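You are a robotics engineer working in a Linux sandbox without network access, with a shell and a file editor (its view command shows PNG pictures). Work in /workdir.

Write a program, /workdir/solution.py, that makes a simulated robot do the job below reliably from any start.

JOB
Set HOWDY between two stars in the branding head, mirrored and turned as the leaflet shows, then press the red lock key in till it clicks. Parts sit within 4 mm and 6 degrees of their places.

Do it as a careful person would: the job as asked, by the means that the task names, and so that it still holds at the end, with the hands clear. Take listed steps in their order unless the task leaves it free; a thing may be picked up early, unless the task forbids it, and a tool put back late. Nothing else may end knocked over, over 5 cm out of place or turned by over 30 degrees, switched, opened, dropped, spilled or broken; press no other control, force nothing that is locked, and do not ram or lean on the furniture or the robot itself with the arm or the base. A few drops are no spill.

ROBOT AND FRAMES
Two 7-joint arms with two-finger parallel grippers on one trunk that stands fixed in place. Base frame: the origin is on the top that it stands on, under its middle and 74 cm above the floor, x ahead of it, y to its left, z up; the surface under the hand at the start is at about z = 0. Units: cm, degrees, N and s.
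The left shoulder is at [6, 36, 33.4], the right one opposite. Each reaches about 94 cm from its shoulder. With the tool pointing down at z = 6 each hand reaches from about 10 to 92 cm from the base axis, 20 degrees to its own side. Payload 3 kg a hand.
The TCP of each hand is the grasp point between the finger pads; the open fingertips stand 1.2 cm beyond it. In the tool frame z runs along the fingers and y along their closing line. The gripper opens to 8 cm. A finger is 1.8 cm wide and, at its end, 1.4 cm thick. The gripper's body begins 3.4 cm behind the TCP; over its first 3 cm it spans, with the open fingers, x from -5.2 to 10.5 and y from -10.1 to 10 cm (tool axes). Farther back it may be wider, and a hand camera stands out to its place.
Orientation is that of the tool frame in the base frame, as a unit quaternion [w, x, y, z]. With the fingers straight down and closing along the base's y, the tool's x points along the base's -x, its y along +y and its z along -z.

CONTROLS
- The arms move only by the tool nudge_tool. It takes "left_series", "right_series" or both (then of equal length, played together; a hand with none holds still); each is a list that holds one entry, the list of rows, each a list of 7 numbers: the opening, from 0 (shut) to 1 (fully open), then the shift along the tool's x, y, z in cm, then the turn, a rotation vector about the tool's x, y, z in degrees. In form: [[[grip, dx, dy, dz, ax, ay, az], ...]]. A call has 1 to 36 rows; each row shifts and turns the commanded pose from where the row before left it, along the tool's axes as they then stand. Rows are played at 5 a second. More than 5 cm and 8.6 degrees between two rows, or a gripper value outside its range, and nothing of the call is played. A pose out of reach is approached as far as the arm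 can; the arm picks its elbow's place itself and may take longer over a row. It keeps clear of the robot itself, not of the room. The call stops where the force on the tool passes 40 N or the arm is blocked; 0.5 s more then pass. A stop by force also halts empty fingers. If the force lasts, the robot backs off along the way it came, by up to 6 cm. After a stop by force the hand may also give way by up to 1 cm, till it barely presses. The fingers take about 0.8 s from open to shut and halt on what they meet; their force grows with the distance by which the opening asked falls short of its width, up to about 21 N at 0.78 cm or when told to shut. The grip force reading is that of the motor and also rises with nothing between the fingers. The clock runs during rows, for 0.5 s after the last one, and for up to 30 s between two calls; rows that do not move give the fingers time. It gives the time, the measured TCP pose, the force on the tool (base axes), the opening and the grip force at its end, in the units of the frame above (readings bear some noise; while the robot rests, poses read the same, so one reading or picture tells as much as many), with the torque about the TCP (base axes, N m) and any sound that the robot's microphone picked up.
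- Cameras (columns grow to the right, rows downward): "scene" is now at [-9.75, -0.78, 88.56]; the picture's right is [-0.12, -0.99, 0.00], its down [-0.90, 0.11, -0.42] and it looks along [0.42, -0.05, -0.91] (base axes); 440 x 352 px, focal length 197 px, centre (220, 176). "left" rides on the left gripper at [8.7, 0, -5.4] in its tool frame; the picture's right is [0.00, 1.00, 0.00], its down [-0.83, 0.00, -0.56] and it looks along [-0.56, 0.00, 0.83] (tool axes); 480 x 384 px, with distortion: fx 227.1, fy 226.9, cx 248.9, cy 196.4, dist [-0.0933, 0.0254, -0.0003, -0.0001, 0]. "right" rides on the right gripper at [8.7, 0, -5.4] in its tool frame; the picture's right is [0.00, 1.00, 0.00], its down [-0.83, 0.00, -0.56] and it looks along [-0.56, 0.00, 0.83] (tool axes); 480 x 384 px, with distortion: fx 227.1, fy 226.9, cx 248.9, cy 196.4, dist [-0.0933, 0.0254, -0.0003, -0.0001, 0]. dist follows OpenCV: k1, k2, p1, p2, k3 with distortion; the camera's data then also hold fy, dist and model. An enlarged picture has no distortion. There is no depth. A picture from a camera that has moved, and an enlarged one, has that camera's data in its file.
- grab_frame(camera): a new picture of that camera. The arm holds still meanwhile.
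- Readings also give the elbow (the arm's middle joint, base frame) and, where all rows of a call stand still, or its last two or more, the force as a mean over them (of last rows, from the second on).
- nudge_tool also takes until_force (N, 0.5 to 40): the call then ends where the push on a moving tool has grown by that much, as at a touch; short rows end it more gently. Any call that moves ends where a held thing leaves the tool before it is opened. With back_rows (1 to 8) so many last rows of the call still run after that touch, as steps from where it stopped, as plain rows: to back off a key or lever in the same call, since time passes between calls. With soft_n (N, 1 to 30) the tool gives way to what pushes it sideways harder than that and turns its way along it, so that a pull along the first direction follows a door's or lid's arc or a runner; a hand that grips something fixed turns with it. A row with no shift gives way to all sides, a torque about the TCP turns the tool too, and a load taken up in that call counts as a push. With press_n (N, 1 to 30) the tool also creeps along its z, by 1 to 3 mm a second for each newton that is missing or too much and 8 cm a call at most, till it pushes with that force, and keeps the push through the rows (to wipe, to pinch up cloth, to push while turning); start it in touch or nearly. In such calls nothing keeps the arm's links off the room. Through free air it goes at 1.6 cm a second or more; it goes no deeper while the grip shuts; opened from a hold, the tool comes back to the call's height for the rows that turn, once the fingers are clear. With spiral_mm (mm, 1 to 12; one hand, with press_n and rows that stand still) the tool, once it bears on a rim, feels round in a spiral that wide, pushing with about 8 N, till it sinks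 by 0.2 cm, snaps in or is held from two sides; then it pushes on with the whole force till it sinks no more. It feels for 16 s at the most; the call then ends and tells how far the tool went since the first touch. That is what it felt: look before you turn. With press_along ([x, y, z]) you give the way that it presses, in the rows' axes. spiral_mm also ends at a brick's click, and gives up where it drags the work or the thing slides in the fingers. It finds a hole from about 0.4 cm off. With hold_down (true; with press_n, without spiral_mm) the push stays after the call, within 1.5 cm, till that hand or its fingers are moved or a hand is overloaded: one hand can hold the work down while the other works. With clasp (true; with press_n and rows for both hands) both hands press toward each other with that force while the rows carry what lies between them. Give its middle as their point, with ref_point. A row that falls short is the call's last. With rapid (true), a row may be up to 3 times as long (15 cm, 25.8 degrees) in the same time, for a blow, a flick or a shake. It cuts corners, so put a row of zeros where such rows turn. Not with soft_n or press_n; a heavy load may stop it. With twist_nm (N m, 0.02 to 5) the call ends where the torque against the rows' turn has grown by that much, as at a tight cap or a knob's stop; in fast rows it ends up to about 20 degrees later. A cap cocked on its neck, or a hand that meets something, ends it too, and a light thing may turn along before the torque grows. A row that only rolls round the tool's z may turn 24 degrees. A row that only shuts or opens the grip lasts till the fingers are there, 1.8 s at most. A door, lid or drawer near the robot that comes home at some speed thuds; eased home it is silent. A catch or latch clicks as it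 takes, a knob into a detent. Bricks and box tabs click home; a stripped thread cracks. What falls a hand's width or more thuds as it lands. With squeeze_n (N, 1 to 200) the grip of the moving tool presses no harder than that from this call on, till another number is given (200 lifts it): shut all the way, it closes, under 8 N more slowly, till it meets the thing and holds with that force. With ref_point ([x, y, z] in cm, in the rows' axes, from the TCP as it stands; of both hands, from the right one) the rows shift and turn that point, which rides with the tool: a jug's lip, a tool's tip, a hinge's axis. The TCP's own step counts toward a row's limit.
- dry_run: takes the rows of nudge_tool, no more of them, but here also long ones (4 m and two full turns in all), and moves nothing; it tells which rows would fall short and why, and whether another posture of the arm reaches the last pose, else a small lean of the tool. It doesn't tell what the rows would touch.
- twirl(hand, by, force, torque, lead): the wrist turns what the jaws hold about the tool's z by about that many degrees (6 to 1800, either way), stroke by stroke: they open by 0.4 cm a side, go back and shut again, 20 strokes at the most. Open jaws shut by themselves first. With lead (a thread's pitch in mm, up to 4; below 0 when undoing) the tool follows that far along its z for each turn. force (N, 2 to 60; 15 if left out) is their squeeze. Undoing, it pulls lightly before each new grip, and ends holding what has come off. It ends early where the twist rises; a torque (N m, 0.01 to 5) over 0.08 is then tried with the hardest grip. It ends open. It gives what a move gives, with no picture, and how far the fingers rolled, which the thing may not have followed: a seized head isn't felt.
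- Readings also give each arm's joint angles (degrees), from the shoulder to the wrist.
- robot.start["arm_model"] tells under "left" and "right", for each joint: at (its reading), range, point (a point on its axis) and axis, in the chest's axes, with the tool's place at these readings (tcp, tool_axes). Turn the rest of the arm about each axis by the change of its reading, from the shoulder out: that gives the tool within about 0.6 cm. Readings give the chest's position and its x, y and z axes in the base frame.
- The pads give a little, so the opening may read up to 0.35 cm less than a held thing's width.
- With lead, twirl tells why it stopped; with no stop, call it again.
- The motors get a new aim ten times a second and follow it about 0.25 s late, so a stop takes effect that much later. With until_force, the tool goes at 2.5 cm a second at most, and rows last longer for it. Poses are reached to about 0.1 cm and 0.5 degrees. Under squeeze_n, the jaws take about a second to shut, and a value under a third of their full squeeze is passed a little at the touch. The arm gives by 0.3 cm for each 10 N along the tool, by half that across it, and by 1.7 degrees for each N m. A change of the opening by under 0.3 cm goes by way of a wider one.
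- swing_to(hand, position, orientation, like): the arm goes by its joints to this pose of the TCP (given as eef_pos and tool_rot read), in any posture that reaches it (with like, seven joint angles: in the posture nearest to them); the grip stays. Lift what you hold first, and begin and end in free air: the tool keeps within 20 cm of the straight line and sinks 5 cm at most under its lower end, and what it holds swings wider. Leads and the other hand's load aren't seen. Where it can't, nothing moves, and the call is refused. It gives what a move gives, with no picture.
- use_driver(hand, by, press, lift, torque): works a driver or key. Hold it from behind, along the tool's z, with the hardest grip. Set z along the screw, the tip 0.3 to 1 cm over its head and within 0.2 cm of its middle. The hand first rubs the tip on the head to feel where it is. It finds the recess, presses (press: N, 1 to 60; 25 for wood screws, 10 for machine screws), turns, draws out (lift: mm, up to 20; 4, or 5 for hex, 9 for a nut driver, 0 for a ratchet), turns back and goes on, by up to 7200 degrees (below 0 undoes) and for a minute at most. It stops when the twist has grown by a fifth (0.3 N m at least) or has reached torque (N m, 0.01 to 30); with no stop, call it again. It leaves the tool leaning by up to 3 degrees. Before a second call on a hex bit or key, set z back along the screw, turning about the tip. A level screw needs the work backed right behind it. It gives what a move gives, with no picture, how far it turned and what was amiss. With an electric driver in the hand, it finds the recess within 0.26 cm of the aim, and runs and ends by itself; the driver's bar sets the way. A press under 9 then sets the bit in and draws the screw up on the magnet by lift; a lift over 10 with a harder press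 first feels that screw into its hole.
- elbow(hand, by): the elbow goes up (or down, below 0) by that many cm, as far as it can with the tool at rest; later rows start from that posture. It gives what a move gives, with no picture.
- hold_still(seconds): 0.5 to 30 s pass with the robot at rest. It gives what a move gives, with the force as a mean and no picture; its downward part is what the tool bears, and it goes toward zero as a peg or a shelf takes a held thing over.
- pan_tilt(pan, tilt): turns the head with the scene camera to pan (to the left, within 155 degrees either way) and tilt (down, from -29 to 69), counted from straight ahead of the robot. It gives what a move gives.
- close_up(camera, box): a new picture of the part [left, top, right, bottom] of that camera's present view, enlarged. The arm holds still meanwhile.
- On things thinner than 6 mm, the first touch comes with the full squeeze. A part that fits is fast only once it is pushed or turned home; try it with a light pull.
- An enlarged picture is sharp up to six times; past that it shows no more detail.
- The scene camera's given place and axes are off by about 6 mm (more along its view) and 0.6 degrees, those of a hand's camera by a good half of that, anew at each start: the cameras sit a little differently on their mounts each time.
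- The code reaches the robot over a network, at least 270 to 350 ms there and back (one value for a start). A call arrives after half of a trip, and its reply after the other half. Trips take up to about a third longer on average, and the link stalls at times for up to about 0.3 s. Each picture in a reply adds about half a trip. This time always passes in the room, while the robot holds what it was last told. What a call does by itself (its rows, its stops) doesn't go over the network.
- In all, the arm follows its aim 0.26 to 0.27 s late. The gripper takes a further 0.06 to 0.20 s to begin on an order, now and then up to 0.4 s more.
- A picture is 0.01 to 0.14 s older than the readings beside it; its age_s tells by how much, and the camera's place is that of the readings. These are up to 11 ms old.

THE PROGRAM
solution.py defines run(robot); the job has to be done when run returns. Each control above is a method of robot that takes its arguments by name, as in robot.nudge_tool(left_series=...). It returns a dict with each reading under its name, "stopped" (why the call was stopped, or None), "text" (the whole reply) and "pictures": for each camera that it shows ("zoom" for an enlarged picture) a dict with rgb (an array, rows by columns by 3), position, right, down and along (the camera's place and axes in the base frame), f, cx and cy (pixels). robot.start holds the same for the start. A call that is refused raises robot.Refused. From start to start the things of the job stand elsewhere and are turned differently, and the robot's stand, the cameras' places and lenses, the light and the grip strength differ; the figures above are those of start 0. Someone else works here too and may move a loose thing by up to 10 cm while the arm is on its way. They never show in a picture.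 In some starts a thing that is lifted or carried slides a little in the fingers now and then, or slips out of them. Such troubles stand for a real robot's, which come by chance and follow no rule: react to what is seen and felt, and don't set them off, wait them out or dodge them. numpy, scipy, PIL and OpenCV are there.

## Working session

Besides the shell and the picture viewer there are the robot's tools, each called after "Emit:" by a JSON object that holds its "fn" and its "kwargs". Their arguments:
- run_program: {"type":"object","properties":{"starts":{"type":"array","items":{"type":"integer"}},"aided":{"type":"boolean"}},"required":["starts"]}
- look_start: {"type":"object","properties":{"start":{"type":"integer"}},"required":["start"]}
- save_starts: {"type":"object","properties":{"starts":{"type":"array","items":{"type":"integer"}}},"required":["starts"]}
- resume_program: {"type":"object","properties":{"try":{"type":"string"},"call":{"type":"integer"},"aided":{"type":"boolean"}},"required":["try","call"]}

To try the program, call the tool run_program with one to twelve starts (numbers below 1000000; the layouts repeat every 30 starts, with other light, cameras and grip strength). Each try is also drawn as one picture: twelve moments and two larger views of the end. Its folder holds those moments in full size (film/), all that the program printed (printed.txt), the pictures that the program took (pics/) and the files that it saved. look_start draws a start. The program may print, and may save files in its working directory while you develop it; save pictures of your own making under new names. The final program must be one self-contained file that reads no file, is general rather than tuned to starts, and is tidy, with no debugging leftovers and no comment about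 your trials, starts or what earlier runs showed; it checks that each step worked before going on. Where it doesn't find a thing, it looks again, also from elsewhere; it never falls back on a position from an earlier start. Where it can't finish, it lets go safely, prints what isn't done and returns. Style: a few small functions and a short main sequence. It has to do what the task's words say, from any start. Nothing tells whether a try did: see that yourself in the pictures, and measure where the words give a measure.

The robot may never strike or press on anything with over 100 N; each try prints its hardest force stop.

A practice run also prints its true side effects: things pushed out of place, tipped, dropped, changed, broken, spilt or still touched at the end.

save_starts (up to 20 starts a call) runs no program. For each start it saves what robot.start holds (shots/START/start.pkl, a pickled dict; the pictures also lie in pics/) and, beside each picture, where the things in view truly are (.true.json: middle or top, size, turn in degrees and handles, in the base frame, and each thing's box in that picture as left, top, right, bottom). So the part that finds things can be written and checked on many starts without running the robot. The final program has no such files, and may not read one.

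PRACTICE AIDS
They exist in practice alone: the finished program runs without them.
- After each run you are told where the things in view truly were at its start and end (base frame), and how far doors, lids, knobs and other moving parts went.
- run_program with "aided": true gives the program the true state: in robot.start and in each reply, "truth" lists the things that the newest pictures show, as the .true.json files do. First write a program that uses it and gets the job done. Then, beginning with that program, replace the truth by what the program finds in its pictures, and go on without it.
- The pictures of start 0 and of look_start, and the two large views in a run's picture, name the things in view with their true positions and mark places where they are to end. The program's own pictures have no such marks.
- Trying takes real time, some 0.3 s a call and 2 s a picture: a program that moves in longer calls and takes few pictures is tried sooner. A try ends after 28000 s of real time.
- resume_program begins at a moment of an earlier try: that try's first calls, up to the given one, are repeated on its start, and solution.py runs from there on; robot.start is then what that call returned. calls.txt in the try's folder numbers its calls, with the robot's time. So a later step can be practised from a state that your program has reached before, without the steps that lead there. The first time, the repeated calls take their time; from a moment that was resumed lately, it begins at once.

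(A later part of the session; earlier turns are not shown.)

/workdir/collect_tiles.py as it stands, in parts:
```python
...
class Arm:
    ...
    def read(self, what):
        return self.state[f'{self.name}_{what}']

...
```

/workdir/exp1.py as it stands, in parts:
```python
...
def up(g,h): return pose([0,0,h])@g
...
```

View /workdir/runs/013_start0/film.png

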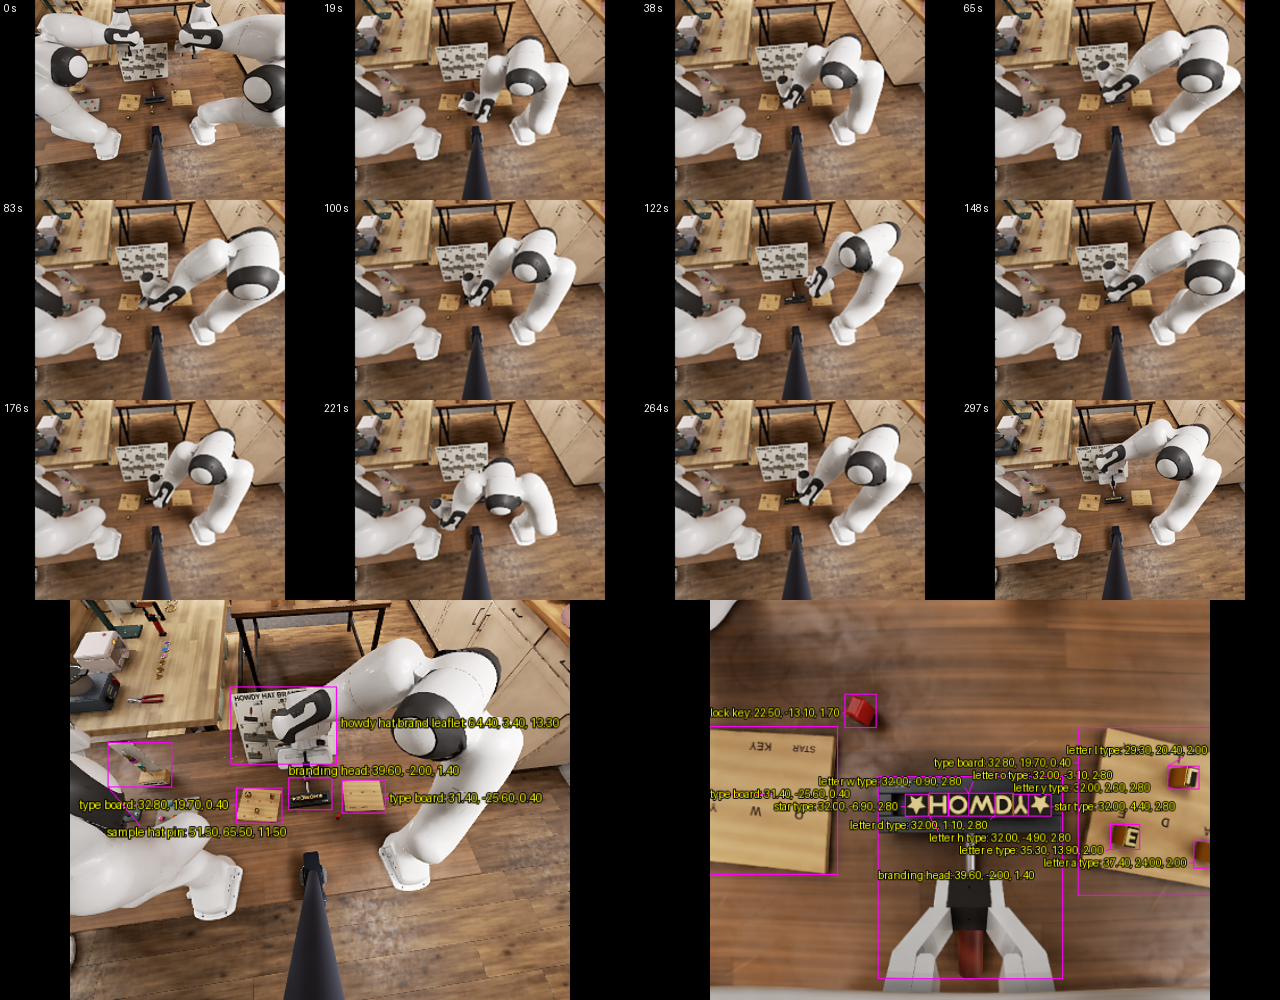

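```bash
cd /workdir && cat > p_geo.py <<'EOF'
"""Set the stars and HOWDY in the branding head in the leaflet's order, then press the key home.

Lengths are in cm and angles in degrees. A frame is a 4 x 4 pose in the robot's base frame.
"""
from dataclasses import dataclass
from itertools import product

import cv2
import numpy as np
from numpy.linalg import inv, norm
from scipy.optimize import least_squares
from scipy.spatial.transform import Rotation

RANDOM = np.random.default_rng(0)


class Setback(Exception):
    """A step did not work out."""


# ---------------------------------------------------------------- geometry

def shift(x=0, y=0, z=0):
    frame = np.eye(4)
    frame[:3, 3] = x, y, z
    return frame


def motion(six):
    """The frames for shifts and rotation vectors, given as rows of six numbers."""
    six = np.asarray(six, float)
    frames = np.tile(np.eye(4), six.shape[:-1] + (1, 1))
    frames[..., :3, :3] = Rotation.from_rotvec(six[..., 3:], degrees=True).as_matrix()
    frames[..., :3, 3] = six[..., :3]
    return frames


def turn(axis, degrees):
    return motion(np.eye(6)[3 + 'xyz'.index(axis)] * degrees)


def gap(start, goal):
    """The shift and the rotation vector from one frame to another, in the first one's axes."""
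    step = inv(start) @ goal
    return step[:3, 3], Rotation.from_matrix(step[:3, :3]).as_rotvec(degrees=True)


def apply(frames, points):
    return np.asarray(points) @ np.swapaxes(frames[..., :3, :3], -1, -2) + frames[..., None, :3, 3]


def lattice(*values):
    return np.array(list(product(*map(np.atleast_1d, values))), float)


def box_distance(points, frame, size):
    beyond = np.abs((points - frame[:3, 3]) @ frame[:3, :3]) - np.divide(size, 2)
    return norm(np.maximum(beyond, 0), axis=-1) + np.minimum(beyond.max(-1), 0)


def tool_axes(yaw, lean=0):
    """Fingers down, leaning about their closing line; a lean above 0 raises the camera."""
    return turn('z', yaw) @ turn('y', lean + 180)

EOF
cat > p_arm.py <<'EOF'

# ---------------------------------------------------------------- arms

HAND = np.vstack([lattice((-3, 3), np.linspace(-10.1, 10.1, 9), (-3.4, -10)),
                  lattice(-5.2, (-3, 0, 3), (-4.45, -8)),
                  lattice(9.2, (-2.5, 0, 2.5), -5), lattice(11.2, (-2.5, 0, 2.5), (-7.8, -10))])
FINGERTIP = 1.23
LINK_RADII = np.array([10, 8, 7.5, 7.5, 6.5, 7, 7, 6.5, 6, 6, 6, 5.5, 5.5, 5])


def fingers(opening):
    """Points on the corners of both fingers, in the tool's frame."""
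    one = np.vstack([lattice((-0.9, 0.9), (0, 1.4), (FINGERTIP, 0)), lattice((-1, 1), 2.7, -2)])
    one[:, 1] += opening / 2
    return np.vstack([one, one * (1, -1, 1)])


class Chain:
    """The kinematics of one arm, for many postures at once."""

    def __init__(self, start, name):
        model = start['arm_model'][name]
        self.at = np.array(model['at'])
        self.low, self.high = np.transpose(model['range'])
        self.points = np.array(model['point']) + start['chest position']
        self.axes = model['axis'] / norm(model['axis'], axis=1, keepdims=True)
        self.tip = shift(*np.add(model['tcp'], start['chest position']))
        self.tip[:3, :3] = Rotation.from_matrix(np.transpose(model['tool_axes'])).as_matrix()
        self.screws = np.zeros((7, 4, 4))
        self.screws[:, :3, :3] = np.cross(np.eye(3), self.axes[:, None])
        self.screws[:, :3, 3] = np.cross(self.points, self.axes)

    def forward(self, joints):
        """The tool's frame, and a point on each joint's axis with that axis."""
        angles = np.radians(joints - self.at)[..., None, None]
        links = np.eye(4) + np.sin(angles) * self.screws + (1 - np.cos(angles)) * (self.screws @ self.screws)
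        for k in range(1, 7):
            links[:, k] = links[:, k - 1] @ links[:, k]
        points = apply(links, self.points[:, None])[:, :, 0]
        return links[:, 6] @ self.tip, points, (links[..., :3, :3] @ self.axes[..., None])[..., 0]

    def balls(self, joints):
        """The tool's frame, and the centres of balls that cover the links, from the foot up."""
        tool, points, axes = self.forward(joints)
        _, shoulder, arm, elbow, _, wrist, flange = np.swapaxes(points, 0, 1)
        hinge, knee, knuckle = 5.5 * axes[:, 1], 4.5 * axes[:, 3], 6.5 * axes[:, 5]
        return tool, np.stack([
            shoulder - (2, 0, 29), shoulder - (0, 0, 15), shoulder + hinge, shoulder - hinge,
            (shoulder + arm) / 2, elbow + knee, elbow - knee, (2 * elbow + wrist) / 3, (elbow + 2 * wrist) / 3,
            wrist + knuckle, wrist - knuckle / 2, flange - 8 * tool[:, :3, 2], flange,
            flange + 6 * tool[:, :3, 2]], 1)

    def room(self, joints):
        return np.minimum(joints - self.low, self.high - joints).min(-1)

    def solve(self, goals, swivel=0):
        """Postures for the goals, with the elbow swivelled about so far, and their room to the limits."""
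        out = goals[:, :2, 3] - 20 * goals[:, :2, 2] - self.points[0, :2]
        sense, middle = np.sign(self.axes[0, 2]), (self.low + self.high) / 2
        joints = np.tile([0, 25, -swivel * sense, 120, 0, 40, 0.0], (len(goals), 1))
        joints[:, 0] = sense * (np.degrees(np.arctan2(out[:, 1], out[:, 0])) + swivel)
        tool, _, axes = self.forward(joints)
        side = np.cross(tool[:, :3, 1], goals[:, :3, 1]) * axes[:, 6]
        joints[:, 6] = np.degrees(np.arctan2(side.sum(1), (tool[:, :3, 1] * goals[:, :3, 1]).sum(1)))
        for ease in np.r_[np.zeros(6), np.full(20, 0.4), np.zeros(3)]:
            joints[:, 6] = (joints[:, 6] - middle[6] + 180) % 360 + middle[6] - 180
            tool, points, axes = self.forward(joints)
            twist = np.cross(tool[:, :3, :3], goals[:, :3, :3], axis=1).sum(2) / 2
            error = np.hstack([goals[:, :3, 3] - tool[:, :3, 3], 30 * twist])[..., None]
            effect = np.radians(np.dstack([np.cross(axes, tool[:, None, :3, 3] - points), 30 * axes]))
            jacobian = np.swapaxes(effect, 1, 2)
            away = ease * (np.maximum(self.low + 25 - joints, 0) + np.minimum(self.high - 25 - joints, 0))
            need = error - jacobian @ away[..., None]
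            step = (effect @ np.linalg.solve(jacobian @ effect + 5e-4 * np.eye(6), need))[..., 0] + away
            joints += step / np.maximum(1, np.abs(step).max(1, keepdims=True) / 20)
        facing = (tool[:, :3, :3] * goals[:, :3, :3]).sum((1, 2)) > 2.9
        return joints, np.where(facing & (norm(error[..., 0], axis=1) < 0.2), self.room(joints), -99)

EOF
cat > t_ik.py <<'EOF'
exec(open('p_geo.py').read()+open('p_arm.py').read())
import pickle,time
np.set_printoptions(precision=0,suppress=True,linewidth=190)
s=pickle.load(open('shots/0/start.pkl','rb'))
for name in('left','right'):
  c=Chain(s,name)
  for lean in (0,20,35,-20):
    for r in (13,16,19,22,25,28,31,35,70,80):
        G=np.array([shift(6+r,c.points[0,1],2.5)@tool_axes(y,lean) for y in range(0,360,30)])
        t=time.time(); R=[c.solve(G,sw) for sw in(0,70,-70)]; t=time.time()-t
        m=np.array([x[1] for x in R])
        if name=='left' or (lean==0 and r==22): print(name,lean,r,m[0],m.max(0),'%.2f'%t, R[m[:,6].argmax()][0][6])
EOF
python3 t_ik.py
```

```text
left 0 13 [-19. -19. -19. -19. -18. -18. -19. -19. -19. -19. -19. -19.] [-17. -17. -17. -17. -17. -17. -17. -17. -17. -17. -17. -17.] 0.06 [-145.  -32.  140.  191.  -32.  -40. -155.]
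left 0 16 [-16. -16. -16. -16. -15. -15. -16. -16. -16. -16. -16. -16.] [-13. -13. -13. -13. -11. -11. -13. -13. -13. -13. -13. -13.] 0.06 [-142.  -25.  133.  187.  -37.  -31. -152.]
left 0 19 [-12. -12. -12. -12. -11. -11. -12. -12. -12. -12. -12. -12.] [-9. -9. -9. -9. -6. -6. -9. -9. -9. -9. -9. -9.] 0.06 [-140.  -23.  129.  183.  -47.  -25. -145.]
left 0 22 [-8. -8. -8. -8. -7. -7. -8. -8. -8. -8. -8. -8.] [-5. -5. -5. -5. -1. -1. -5. -5. -5. -5. -5. -5.] 0.05 [  29.   17.  -40.  179.  -42.  -16. -149.]
left 0 25 [-4. -4. -4. -4. -2. -2. -4. -4. -4. -4. -4. -4.] [-3. -3. -3. -3. -1. -1. -3. -3. -3. -3. -3. -3.] 0.06 [  12.   13.  -19.  177.  -25.  -10. -162.]
left 0 28 [1. 1. 1. 1. 3. 3. 1. 1. 1. 1. 1. 1.] [5. 5. 5. 5. 9. 9. 5. 5. 5. 5. 5. 5.] 0.06 [   4.   15.  -16.  169.  -49.   -5. -144.]
left 0 31 [6. 6. 6. 6. 8. 8. 6. 6. 6. 6. 6. 6.] [10. 10. 10. 10. 13. 13. 10. 10. 10. 10. 10. 10.] 0.05 [ -16.   16.    2.  164.  -55.    1. -138.]
left 0 35 [12. 12. 12. 12. 14. 14. 12. 12. 12. 12. 12. 12.] [16. 16. 16. 16. 18. 18. 16. 16. 16. 16. 16. 16.] 0.05 [ -26.   18.   14.  158.  -49.    6. -144.]
left 0 70 [48. 48. 48. 29. 15. 15. 29. 48. 48. 48. 48. 48.] [48. 48. 48. 43. 20. 20. 44. 48. 48. 48. 48. 48.] 0.05 [ -22.   55.   26.   87.  -31.   45. -163.]
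left 0 80 [17. 17. 17. 17.  3.  3. 17. 17. 17. 18. 17. 17.] [17. 17. 17. 17.  5.  5. 17. 17. 17. 18. 17. 17.] 0.05 [   0.   82.   -0.   30.    0.   68. -180.]
left 20 13 [-12.  -8.  -6.  -5.  -5.  -7. -62.  -7.  -5.  -5.  -6.  -8.] [ -8.  -8.  -6.  -4.  -4.  -6. -62.  -6.  -4.  -4.  -6.  -8.] 0.05 [  -0.   69.    0.  186.   -0.  -95. -180.]
left 20 16 [ -7.  -6.  -4.  -2.  -1.  -6. -49.  -6.  -1.  -2.  -4.  -6.] [ -5.  -6.  -4.  -0.  -0.  -6. -49.  -6.  -0.  -0.  -4.  -6.] 0.05 [  -0.   56.    0.  186.   -0.  -82. -180.]
left 20 19 [ -3.  -2.  -1.   1.   3. -25. -38. -24.   3.   1.  -1.  -2.] [  0.  -2.  -1.   1.   3. -25. -38. -24.   3.   1.  -1.  -2.] 0.05 [  -0.   46.    0.  185.   -0.  -71. -180.]
left 20 22 [  2.   2.   2.   4.   8. -19. -29. -17.   8.   4.   2.   2.] [  5.   2.   2.   4.   8. -19. -29. -17.   8.   4.   2.   2.] 0.05 [  -0.   38.    0.  183.   -0.  -62. -180.]
left 20 25 [  7.   7.   6.   7.  13. -14. -21. -11.  13.   7.   6.   7.] [  9.  10.   6.   7.  13. -14. -21. -11.  13.   7.   6.  10.] 0.05 [  -0.   33.    0.  181.   -0.  -54. -180.]
left 20 28 [ 12.  11.  10.  10.  17.  -9. -14.  -5.  17.  10.  10.  11.] [ 14.  15.  13.  10.  17.  -9. -14.  -5.  17.  10.  13.  15.] 0.05 [  -0.   29.    0.  178.   -0.  -47. -180.]
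left 20 31 [17. 16. 14. 13. 10. -4. -8. -0. 10. 13. 14. 16.] [19. 19. 18. 16. 14. -4. -8. -0. 14. 16. 18. 19.] 0.05 [  -0.   27.    0.  174.   -0.  -41. -180.]
left 20 35 [24. 23. 20. 18. 16.  1. -1.  5. 16. 18. 20. 23.] [26. 26. 24. 21. 20.  1. -1.  6. 20. 21. 24. 26.] 0.05 [  -0.   26.    0.  168.   -0.  -34. -180.]
left 20 70 [34. 36. 41. 46. 24. 12. 29. 47. 49. 46. 41. 36.] [34. 36. 41. 46. 37. 22. 45. 50. 49. 46. 41. 36.] 0.05 [ -15.   49.   13.  101.  -35.   12. -155.]
left 20 80 [-99. -99. -99. -99.  18.  11.  29.  35.  30. -99. -99. -99.] [-99. -99. -99. -99.  24.  15.  34.  35.  30. -99. -99. -99.] 0.05 [ -15.   65.   20.   71.  -32.   28. -163.]
left 35 13 [ -3.  -3.  -4.  -6.  -8. -11. -88. -11.  -8.  -6.  -4.  -3.] [ -1.   0.  -4.  -6.  -7. -10. -50. -10.  -7.  -6.  -4.   0.] 0.05 [124.  97.  -2. 187.  27. -83. -54.]
left 35 16 [  2.   1.  -0.  -2.  -4.  -8. -79.  -8.  -4.  -2.  -0.   1.] [  4.   5.  -0.  -2.  -0.  -7. -67.  -7.  -0.  -2.  -0.   4.] 0.05 [  82.   95.  -18.  181.   17. -100.  -93.]
left 35 19 [  7.   6.   3.   1.  -1.  -4. -70.  -4.  -1.   1.   3.   6.] [  9.   6.   3.   1.  -1.  -4. -68.  -4.  -1.   1.   3.   6.] 0.05 [  54.   81.  -23.  179.    6. -101. -125.]
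left 35 22 [ 12.  11.   8.   5.   3.   1. -61.   1.   3.   5.   8.  11.] [ 14.  11.   8.   5.   3.   1. -61.   1.   3.   5.   8.  11.] 0.05 [  -0.   62.    0.  178.   -0.  -94. -180.]
left 35 25 [ 17.  16.  12.   8.   7. -22. -53. -22.   7.   8.  12.  16.] [ 19.  19.  12.   8.   7. -22. -53. -22.   7.   8.  12.  19.] 0.05 [  -0.   55.    0.  176.   -0.  -86. -180.]
left 35 28 [ 22.  21.  16.  12.  11. -19. -45. -19.  11.  12.  16.  21.] [ 24.  24.  20.  12.  11. -19. -45. -19.  11.  12.  20.  24.] 0.05 [  -0.   49.    0.  174.   -0.  -78. -180.]
left 35 31 [ 28.  26.  21.  16.  16. -16. -38. -16.  16.  16.  21.  26.] [ 29.  28.  24.  18.  16. -16. -38. -15.  16.  18.  24.  28.] 0.05 [  -0.   44.    0.  172.   -0.  -71. -180.]
left 35 35 [ 35.  33.  28.  22.  21. -11. -30. -11.  21.  22.  28.  33.] [ 37.  35.  31.  24.  21. -11. -30. -11.  21.  24.  31.  35.] 0.05 [  -0.   40.    0.  168.   -0.  -63. -180.]
left 35 70 [-99. -99.  31.  42.  39.  24.  19.  30.  46.  42.  31. -99.] [-99. -99.  31.  42.  49.  37.  19.  37.  49.  42.  31. -99.] 0.05 [  -0.   50.    0.  109.   -0.  -14. -180.]
left 35 80 [-99. -99. -99. -99.  27.  16.  29.  35.  30. -99. -99. -99.] [-99. -99. -99. -99.  32.  20.  36.  37.  32. -99. -99. -99.] 0.05 [  -8.   63.    6.   80.  -32.    3. -156.]
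left -20 13 [-61.  -7.  -5.  -5.  -6.  -8. -12.  -9.  -6.  -5.  -6.  -7.] [-61.  -6.  -4.  -4.  -6.  -8.  -8.  -9.  -6.  -5.  -5.  -7.] 0.05 [ 116.  -10. -140.  182.  -58.   17. -144.]
left -20 16 [-49.  -5.  -1.  -2.  -4.  -6.  -7.  -6.  -4.  -2.  -2.  -6.] [-49.  -5.  -0.  -0.  -4.  -6.  -5.  -6.  -4.  -2.  -1.  -6.] 0.05 [ 118.  -11. -136.  179.  -47.   19. -151.]
left -20 19 [-38. -24.   3.   1.  -1.  -2.  -3.  -2.  -1.   1.   2. -24.] [-38. -24.   3.   1.  -1.  -2.   0.  -2.  -1.   1.   2. -24.] 0.05 [ 115.  -14. -132.  174.  -45.   23. -151.]
left -20 22 [-29. -17.   8.   4.   2.   2.   2.   2.   2.   4.   7. -17.] [-29. -17.   8.   4.   2.   2.   5.   2.   2.   4.   7. -17.] 0.05 [ 117.  -16. -131.  169.  -42.   26. -152.]
left -20 25 [-21. -11.  13.   7.   6.   7.   7.   7.   6.   7.  12. -11.] [-21. -11.  13.   7.   7.  10.   9.   9.   6.   7.  12. -11.] 0.05 [ -58.   18.   46.  165.  -37.   28. -154.]
left -20 28 [-14.  -5.  17.  10.  11.  12.  12.  11.  10.  10.  16.  -5.] [-14.  -5.  17.  10.  13.  15.  14.  14.  13.  10.  16.  -5.] 0.05 [ -57.   21.   46.  160.  -38.   31. -154.]
left -20 31 [-8. -0.  0.  8. 14. 17. 17. 16. 14. 13. 10. -0.] [-8. -0.  4. 15. 18. 19. 19. 19. 18. 16. 14. -0.] 0.05 [ -55.   24.   45.  155.  -36.   34. -154.]
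left -20 35 [-1.  5. 10.  3. 11. 20. 24. 23. 20. 18. 16.  5.] [-1.  6. 10. 14. 22. 26. 26. 24. 24. 21. 20.  6.] 0.05 [ -47.   25.   40.  148.  -32.   37. -157.]
left -20 70 [42. 47. 38. 20.  7. 12. 29. 36. 41. 46. 49. 47.] [45. 50. 42. 30. 12. 18. 30. 36. 41. 46. 49. 50.] 0.05 [ -16.   69.   28.   57.  -27.   80. -170.]
left -20 80 [ 36.  35.  30. -99. -99. -99. -99. -99. -99. -99.  30.  35.] [ 36.  35.  30. -99. -99. -99. -99. -99. -99. -99.  30.  35.] 0.05 [   0.   85.   -0.   20.    0.   93. -180.]
right 0 22 [-8. -8. -8. -8. -8. -8. -8. -7. -7. -8. -8. -8.] [-5. -5. -5. -5. -5. -5. -5. -1. -1. -5. -5. -5.] 0.05 [  29.   17.  -40.  179.  -42.  -16. -149.]
```

```bash
cd /workdir && cat > t_ik.py <<'EOF'
src=open('p_geo.py').read()+open('p_arm.py').read()
src=src.replace("        tool, _, axes = self.forward(joints)\n        side","        joints[:,:6]+=RANDOM.normal(size=(len(goals),6))*[60,40,70,20,100,50]\n        tool, _, axes = self.forward(joints)\n        side").replace("np.full(20, 0.4)","np.full(50, 0.4)")
exec(src)
import pickle,time
np.set_printoptions(precision=0,suppress=True,linewidth=190)
s=pickle.load(open('shots/0/start.pkl','rb'))
c=Chain(s,'left')
def selfgap(q):
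    tool,b=c.balls(q); h=apply(tool,np.vstack([HAND,fingers(3.5)]))
    d1=(norm(b[:,9:,None]-b[:,None,:5],axis=-1)-LINK_RADII[9:,None]-LINK_RADII[:5]).min((1,2))
    d2=(norm(h[:,:,None]-b[:,None,:5],axis=-1)-LINK_RADII[:5]).min((1,2))
    return np.minimum(d1,d2),(b[:,5:,2]-LINK_RADII[5:]).min(1)
for lean in (0,25,45):
    for r in (13,17,21,25,29):
      for y in (0,45,90,135,180):
        G=np.array([shift(6+r,c.points[0,1],2.5)@tool_axes(y,lean)]*150)
        q,m=c.solve(G); d,z=selfgap(q); sc=np.minimum(m,np.minimum(d,z)*4); i=sc.argmax()
        if sc[i]>0: print(lean,r,y,'room %.0f self %.1f z %.1f'%(m[i],d[i],z[i]),q[i])
EOF
python3 t_ik.py
```

```text
0 17 45 room 7 self 1.1 z 1.5 [ 23.  15.  -5. 167. 144.   2. -80.]
0 17 135 room 7 self 1.1 z 1.5 [ -22.   15.    4.  167. -144.    2.  -99.]
0 17 180 room 7 self 3.6 z 1.5 [ -22.   15.    4.  167. -145.    2.  -54.]
0 21 0 room 8 self 3.2 z 1.5 [ -28.   15.    6.  166. -120.    2.   98.]
0 21 45 room 14 self 4.7 z 1.5 [  -6.   17.   -7.  160. -143.   -4. -185.]
0 21 90 room 14 self 3.3 z 1.5 [  7.  17.   7. 160. 142.  -4. -38.]
0 21 135 room 14 self 4.7 z 1.5 [  -6.   17.   -7.  160. -143.   -4.  -95.]
0 21 180 room 14 self 7.6 z 1.5 [  -7.   17.   -7.  160. -142.   -4.  -51.]
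0 25 0 room 6 self 5.1 z 1.5 [ 30.  21. -45. 168. -78. -15.  64.]
0 25 45 room 6 self 2.7 z 1.5 [-30.  22.  45. 168.  78. -16. -19.]
0 25 90 room 6 self 2.7 z 1.5 [-30.  21.  45. 168.  78. -15.  26.]
0 25 135 room 6 self 5.1 z 1.5 [  30.   21.  -45.  168.  -78.  -15. -161.]
0 25 180 room 6 self 5.1 z 1.5 [  29.   21.  -45.  168.  -78.  -15. -116.]
0 29 0 room 6 self 4.7 z 1.5 [  2.  15.  11. 168.  49.  -4. -37.]
0 29 45 room 10 self 8.3 z 1.5 [-18.  16.   1. 164. -70.   0.  99.]
0 29 90 room 12 self 9.9 z 1.5 [ 147.  -29. -134.  153.  105.  -21.   -6.]
0 29 135 room 11 self 6.1 z 1.5 [  74.  -71. -111.  163. -105.   66. -168.]
0 29 180 room 12 self 12.8 z 1.5 [-147.  -29.  134.  153. -105.  -21.  -83.]
25 17 0 room 5 self 2.7 z 1.1 [-113.   74.   68.  169.  -88.   85.   51.]
25 17 45 room 8 self 2.8 z 1.1 [ -16.   31.   -7.  151. -149.  -25. -190.]
25 21 0 room 11 self 3.3 z 1.1 [106.  74. -70. 163.  84.  84. -52.]
25 21 45 room 8 self 4.7 z 1.1 [-121.   75.   65.  166.  -84.   71.   81.]
25 21 90 room 19 self 3.2 z 1.1 [-75.  40.  56. 155. 141. -14. -74.]
25 21 135 room 6 self 2.6 z 1.1 [-66.  19.  51. 168. 146.  14. -29.]
25 25 0 room 10 self 10.6 z 1.1 [  1.  12.  -0. 164.   0.  29.  -0.]
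25 25 45 room 9 self 8.6 z 1.1 [-11.  11.   8. 165.  34.  27.   8.]
25 25 90 room 6 self 1.2 z 1.1 [ 91.  69. -72. 168. 109.  90.  12.]
25 25 135 room 12 self 6.2 z 1.1 [-57.  20.  47. 162. 144.  12. -22.]
25 25 180 room 5 self 3.9 z 1.1 [ 90.  32. -59. 169. 157.  30.  62.]
25 29 0 room 17 self 14.5 z 1.1 [ -2.  15.   1. 157.  -1.  33.   1.]
25 29 45 room 15 self 12.4 z 1.1 [ -7.  14.   3. 159.  32.  30.  10.]
25 29 90 room 8 self 6.2 z 1.1 [-84.  34.  48. 166. -44.   8.  97.]
25 29 135 room 16 self 10.0 z 1.1 [ 122.  -25. -132.  154.  148.    6.  -28.]
25 29 180 room 9 self 5.0 z 1.1 [ 93.  42. -60. 165. 148.  34.  78.]
45 13 0 room 12 self 2.9 z 0.3 [-105.   75.   64.  162.  -74.   94.   52.]
45 13 45 room 2 self 1.2 z 0.3 [-21.  13.   4. 172.  30.  40.  -2.]
45 17 0 room 12 self 6.8 z 0.3 [-77. -87. 114. 156.  74. 105. -55.]
45 17 45 room 8 self 4.4 z 0.3 [-19.  15.   4. 166.  30.  44.   1.]
45 21 0 room 24 self 10.8 z 0.3 [ 91.  74. -67. 150.  65.  92. -50.]
45 21 45 room 14 self 7.9 z 0.3 [-15.  17.   2. 160.  30.  47.   3.]
45 21 90 room 4 self 3.2 z 0.3 [ 111.  -48. -158.  143. -155.  -29. -165.]
45 25 0 room 25 self 14.7 z 0.3 [ 132.  -29. -139.  149.  -25.   59.   20.]
45 25 45 room 25 self 11.5 z 0.3 [ 72.  74. -70. 147.  77. 106. -27.]
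45 25 90 room 2 self 7.1 z 0.3 [ 115.  -49. -156.  138. -154.  -31. -159.]
45 25 135 room 11 self 3.7 z 0.3 [-98.  44.  59. 163. 131.  11. -44.]
45 29 0 room 11 self 18.6 z 0.3 [-95. -88. 108. 135.  67. 105. -52.]
45 29 45 room 25 self 15.3 z 0.3 [-139.  -35.  133.  144.   52.   70.  -10.]
45 29 90 room 16 self 9.8 z 0.3 [-117.   73.   55.  158.  -63.   41.   96.]
45 29 135 room 15 self 7.2 z 0.3 [-89.  41.  59. 159. 130.  13. -34.]
```

```bash
cd /workdir && python3 - <<'EOF'
import pickle,numpy as np
L=pickle.load(open('layouts.pkl','rb'))
for k,T in L.items():
    o=[]
    h=[t for t in T if t['name']=='branding head'][0]
    lf=[t for t in T if 'leaflet' in t['name']][0]
    for t in T:
        if t['name'].endswith('type') and t['name'][7:9] not in('a ','e ','l ') or t['name']=='lock key':
            x,y,_=t['centre']; r=sorted([np.hypot(x-6,y-36),np.hypot(x-6,y+36)])
            if r[0]<26 or t['tilt']:
                s=36*np.sign(y); b=np.degrees(np.arctan2(y-s,x-6))
                o.append('%s%s(%.0f,%.0f) %.0f/%.0f m%.0f'%(t['name'].replace('letter ','')[:1],'*' if t['tilt'] else '',x,y,*r,(t['yaw']-b+45)%90-45))
    n=sum(t['name'].endswith('type') for t in T)
    print(k,n,'H',h['centre'][:2],int(h['yaw']),'|',' ; '.join(o))
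EOF
```

```text
1 10 H [39.3, -2.0] -95 | d(17,21) 19/58 m16 ; o*(34,-38) 28/79 m27 ; y(28,-27) 24/66 m37 ; l(22,-28) 18/66 m-21 ; w(26,-32) 21/71 m17
8 10 H [33.6, 8.2] 2 | s(27,-22) 25/62 m-25 ; w*(37,-22) 34/66 m41 ; o*(31,-5) 40/48 m21 ; s(19,25) 17/63 m11
14 10 H [40.1, 0.5] -90 | l*(30,-12) 33/54 m7 ; d*(25,23) 23/62 m-20 ; s(19,-20) 20/58 m-1
2 10 H [33.8, -8.6] 2 | s(25,19) 26/58 m27 ; w(16,-25) 15/61 m-23
3 10 H [39.0, 15.3] -89 | d(22,42) 17/80 m-20 ; s(12,48) 14/84 m-2 ; w(20,20) 22/57 m-36 ; h(25,20) 25/59 m-23
4 10 H [37.9, -12.8] -85 | y(31,-38) 25/78 m-29 ; w*(39,-45) 35/88 m6 ; s*(22,22) 22/60 m31 ; s(24,-33) 18/71 m27
5 10 H [25.5, 0.9] 88 | s(26,-36) 20/75 m2
7 10 H [40.6, -12.7] -87 | w(25,-33) 19/71 m-42 ; s(18,-18) 21/56 m35 ; y(23,-27) 19/65 m-27
15 10 H [39.1, 10.5] -95 | d*(44,29) 38/75 m4 ; s(20,39) 14/76 m42 ; s(20,18) 22/56 m-6
17 10 H [38.4, 6.8] -80 | w*(38,-25) 34/69 m41 ; s*(37,45) 32/87 m-27 ; d(28,26) 25/66 m-28 ; h(23,19) 24/57 m-8 ; o(22,-23) 21/61 m28
22 10 H [40.1, -1.2] -90 | w*(36,-12) 38/57 m-32 ; d(19,21) 20/59 m-8 ; h(13,25) 14/61 m-43 ; y(12,-20) 17/57 m43
24 10 H [39.4, 3.0] -94 | w*(37,-15) 37/59 m-1 ; s(30,30) 25/71 m14
26 10 H [39.2, 9.4] -91 | d*(50,36) 44/84 m-7 ; h(14,24) 14/61 m-0
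0 10 H [39.6, -2.0] -90 | s(19,21) 20/58 m35
6 10 H [39.8, -1.1] -89 | s(19,33) 13/70 m-8 ; h(20,22) 20/60 m-2 ; y(16,-21) 18/58 m14
9 10 H [38.7, 0.0] -87 | o*(32,-18) 32/60 m0 ; s(19,-33) 14/71 m19
10 10 H [39.6, -12.0] -90 | h(17,24) 16/61 m20 ; y*(22,-27) 18/65 m42 ; l(29,-32) 23/72 m22
11 10 H [37.4, 2.8] -91 | d(17,26) 15/63 m-29 ; w(22,-22) 21/60 m26
12 10 H [40.4, 5.3] -94 | y(16,-21) 18/58 m19 ; h(25,45) 21/83 m-12
13 10 H [39.4, 6.5] -90 | s(30,-29) 25/69 m-28 ; l*(35,-5) 43/50 m-33
16 10 H [39.6, 8.0] -90 | s(15,44) 12/80 m-35 ; s(26,21) 26/60 m-33 ; d(20,21) 20/59 m-15
18 10 H [39.7, -4.5] -93 | h(24,26) 21/64 m-8
19 10 H [40.5, 9.9] -85 | d(18,22) 18/59 m-15 ; s(21,-15) 26/53 m-26
20 10 H [40.5, -6.1] -89 | w(24,-28) 20/66 m-13 ; s(25,21) 24/60 m23 ; l(22,-16) 26/54 m-6 ; o(22,-20) 22/58 m-36
21 10 H [40.2, 10.4] -88 | h(20,24) 19/62 m6 ; s(18,18) 21/56 m38 ; l*(26,-2) 39/43 m16
23 10 H [28.4, -4.7] 92 | d*(34,30) 28/72 m-41 ; h*(29,26) 26/66 m20 ; w(21,-33) 16/71 m-42 ; o(21,-29) 17/67 m29
25 10 H [39.6, -12.0] -90 | d*(27,6) 37/47 m15 ; s(22,-39) 17/77 m-30
27 10 H [39.6, 9.9] -95 | s(21,39) 15/76 m-24
28 10 H [39.6, 3.0] -90 | s*(28,13) 32/54 m-30 ; s*(16,-30) 12/66 m35 ; y(18,-22) 18/59 m-4
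29 10 H [40.5, -3.1] -85 | d(21,27) 18/65 m42 ; w(19,-24) 17/62 m-36 ; l(23,-23) 21/62 m38
```

```bash
cd /workdir && cat > t_ik.py <<'EOF'
exec(open('p_geo.py').read()+open('p_arm.py').read())
import pickle,time
np.set_printoptions(precision=1,suppress=True,linewidth=190)
s=pickle.load(open('shots/0/start.pkl','rb'))
c=Chain(s,'right')
G=np.array([shift(22.5,-13.1,z)@tool_axes(246,0) for z in (3.4,7.95,15.4)])
print(c.solve(G))
EOF
python3 t_ik.py; grep -n "" runs/013_start0/calls.txt | sed -n 148,160p
```

```text
(array([[  55.1,   10.5,   -4.2,  173.3,  -11.5,   -3.9, -183.6],
       [  61.3,   -4.3,   -8.6,  176.2,   -4.6,    8.1, -188.8],
       [  60.8,  -26.9,   -9.4,  176.8,   -8.5,   30. , -186.3]]), array([ 0.7, -2.2, -2.8]))
148:148 235.8 s nudge_tool
149:149 238.3 s nudge_tool
150:150 240.1 s nudge_tool
151:151 240.4 s close_up
152:152 241.8 s nudge_tool
153:153 243.2 s nudge_tool
154:154 243.6 s close_up
155:155 247.5 s swing_to
156:156 249.3 s nudge_tool
157:157 250.8 s nudge_tool
158:158 251.8 s nudge_tool
159:159 252.9 s nudge_tool
160:160 253.9 s nudge_tool
```

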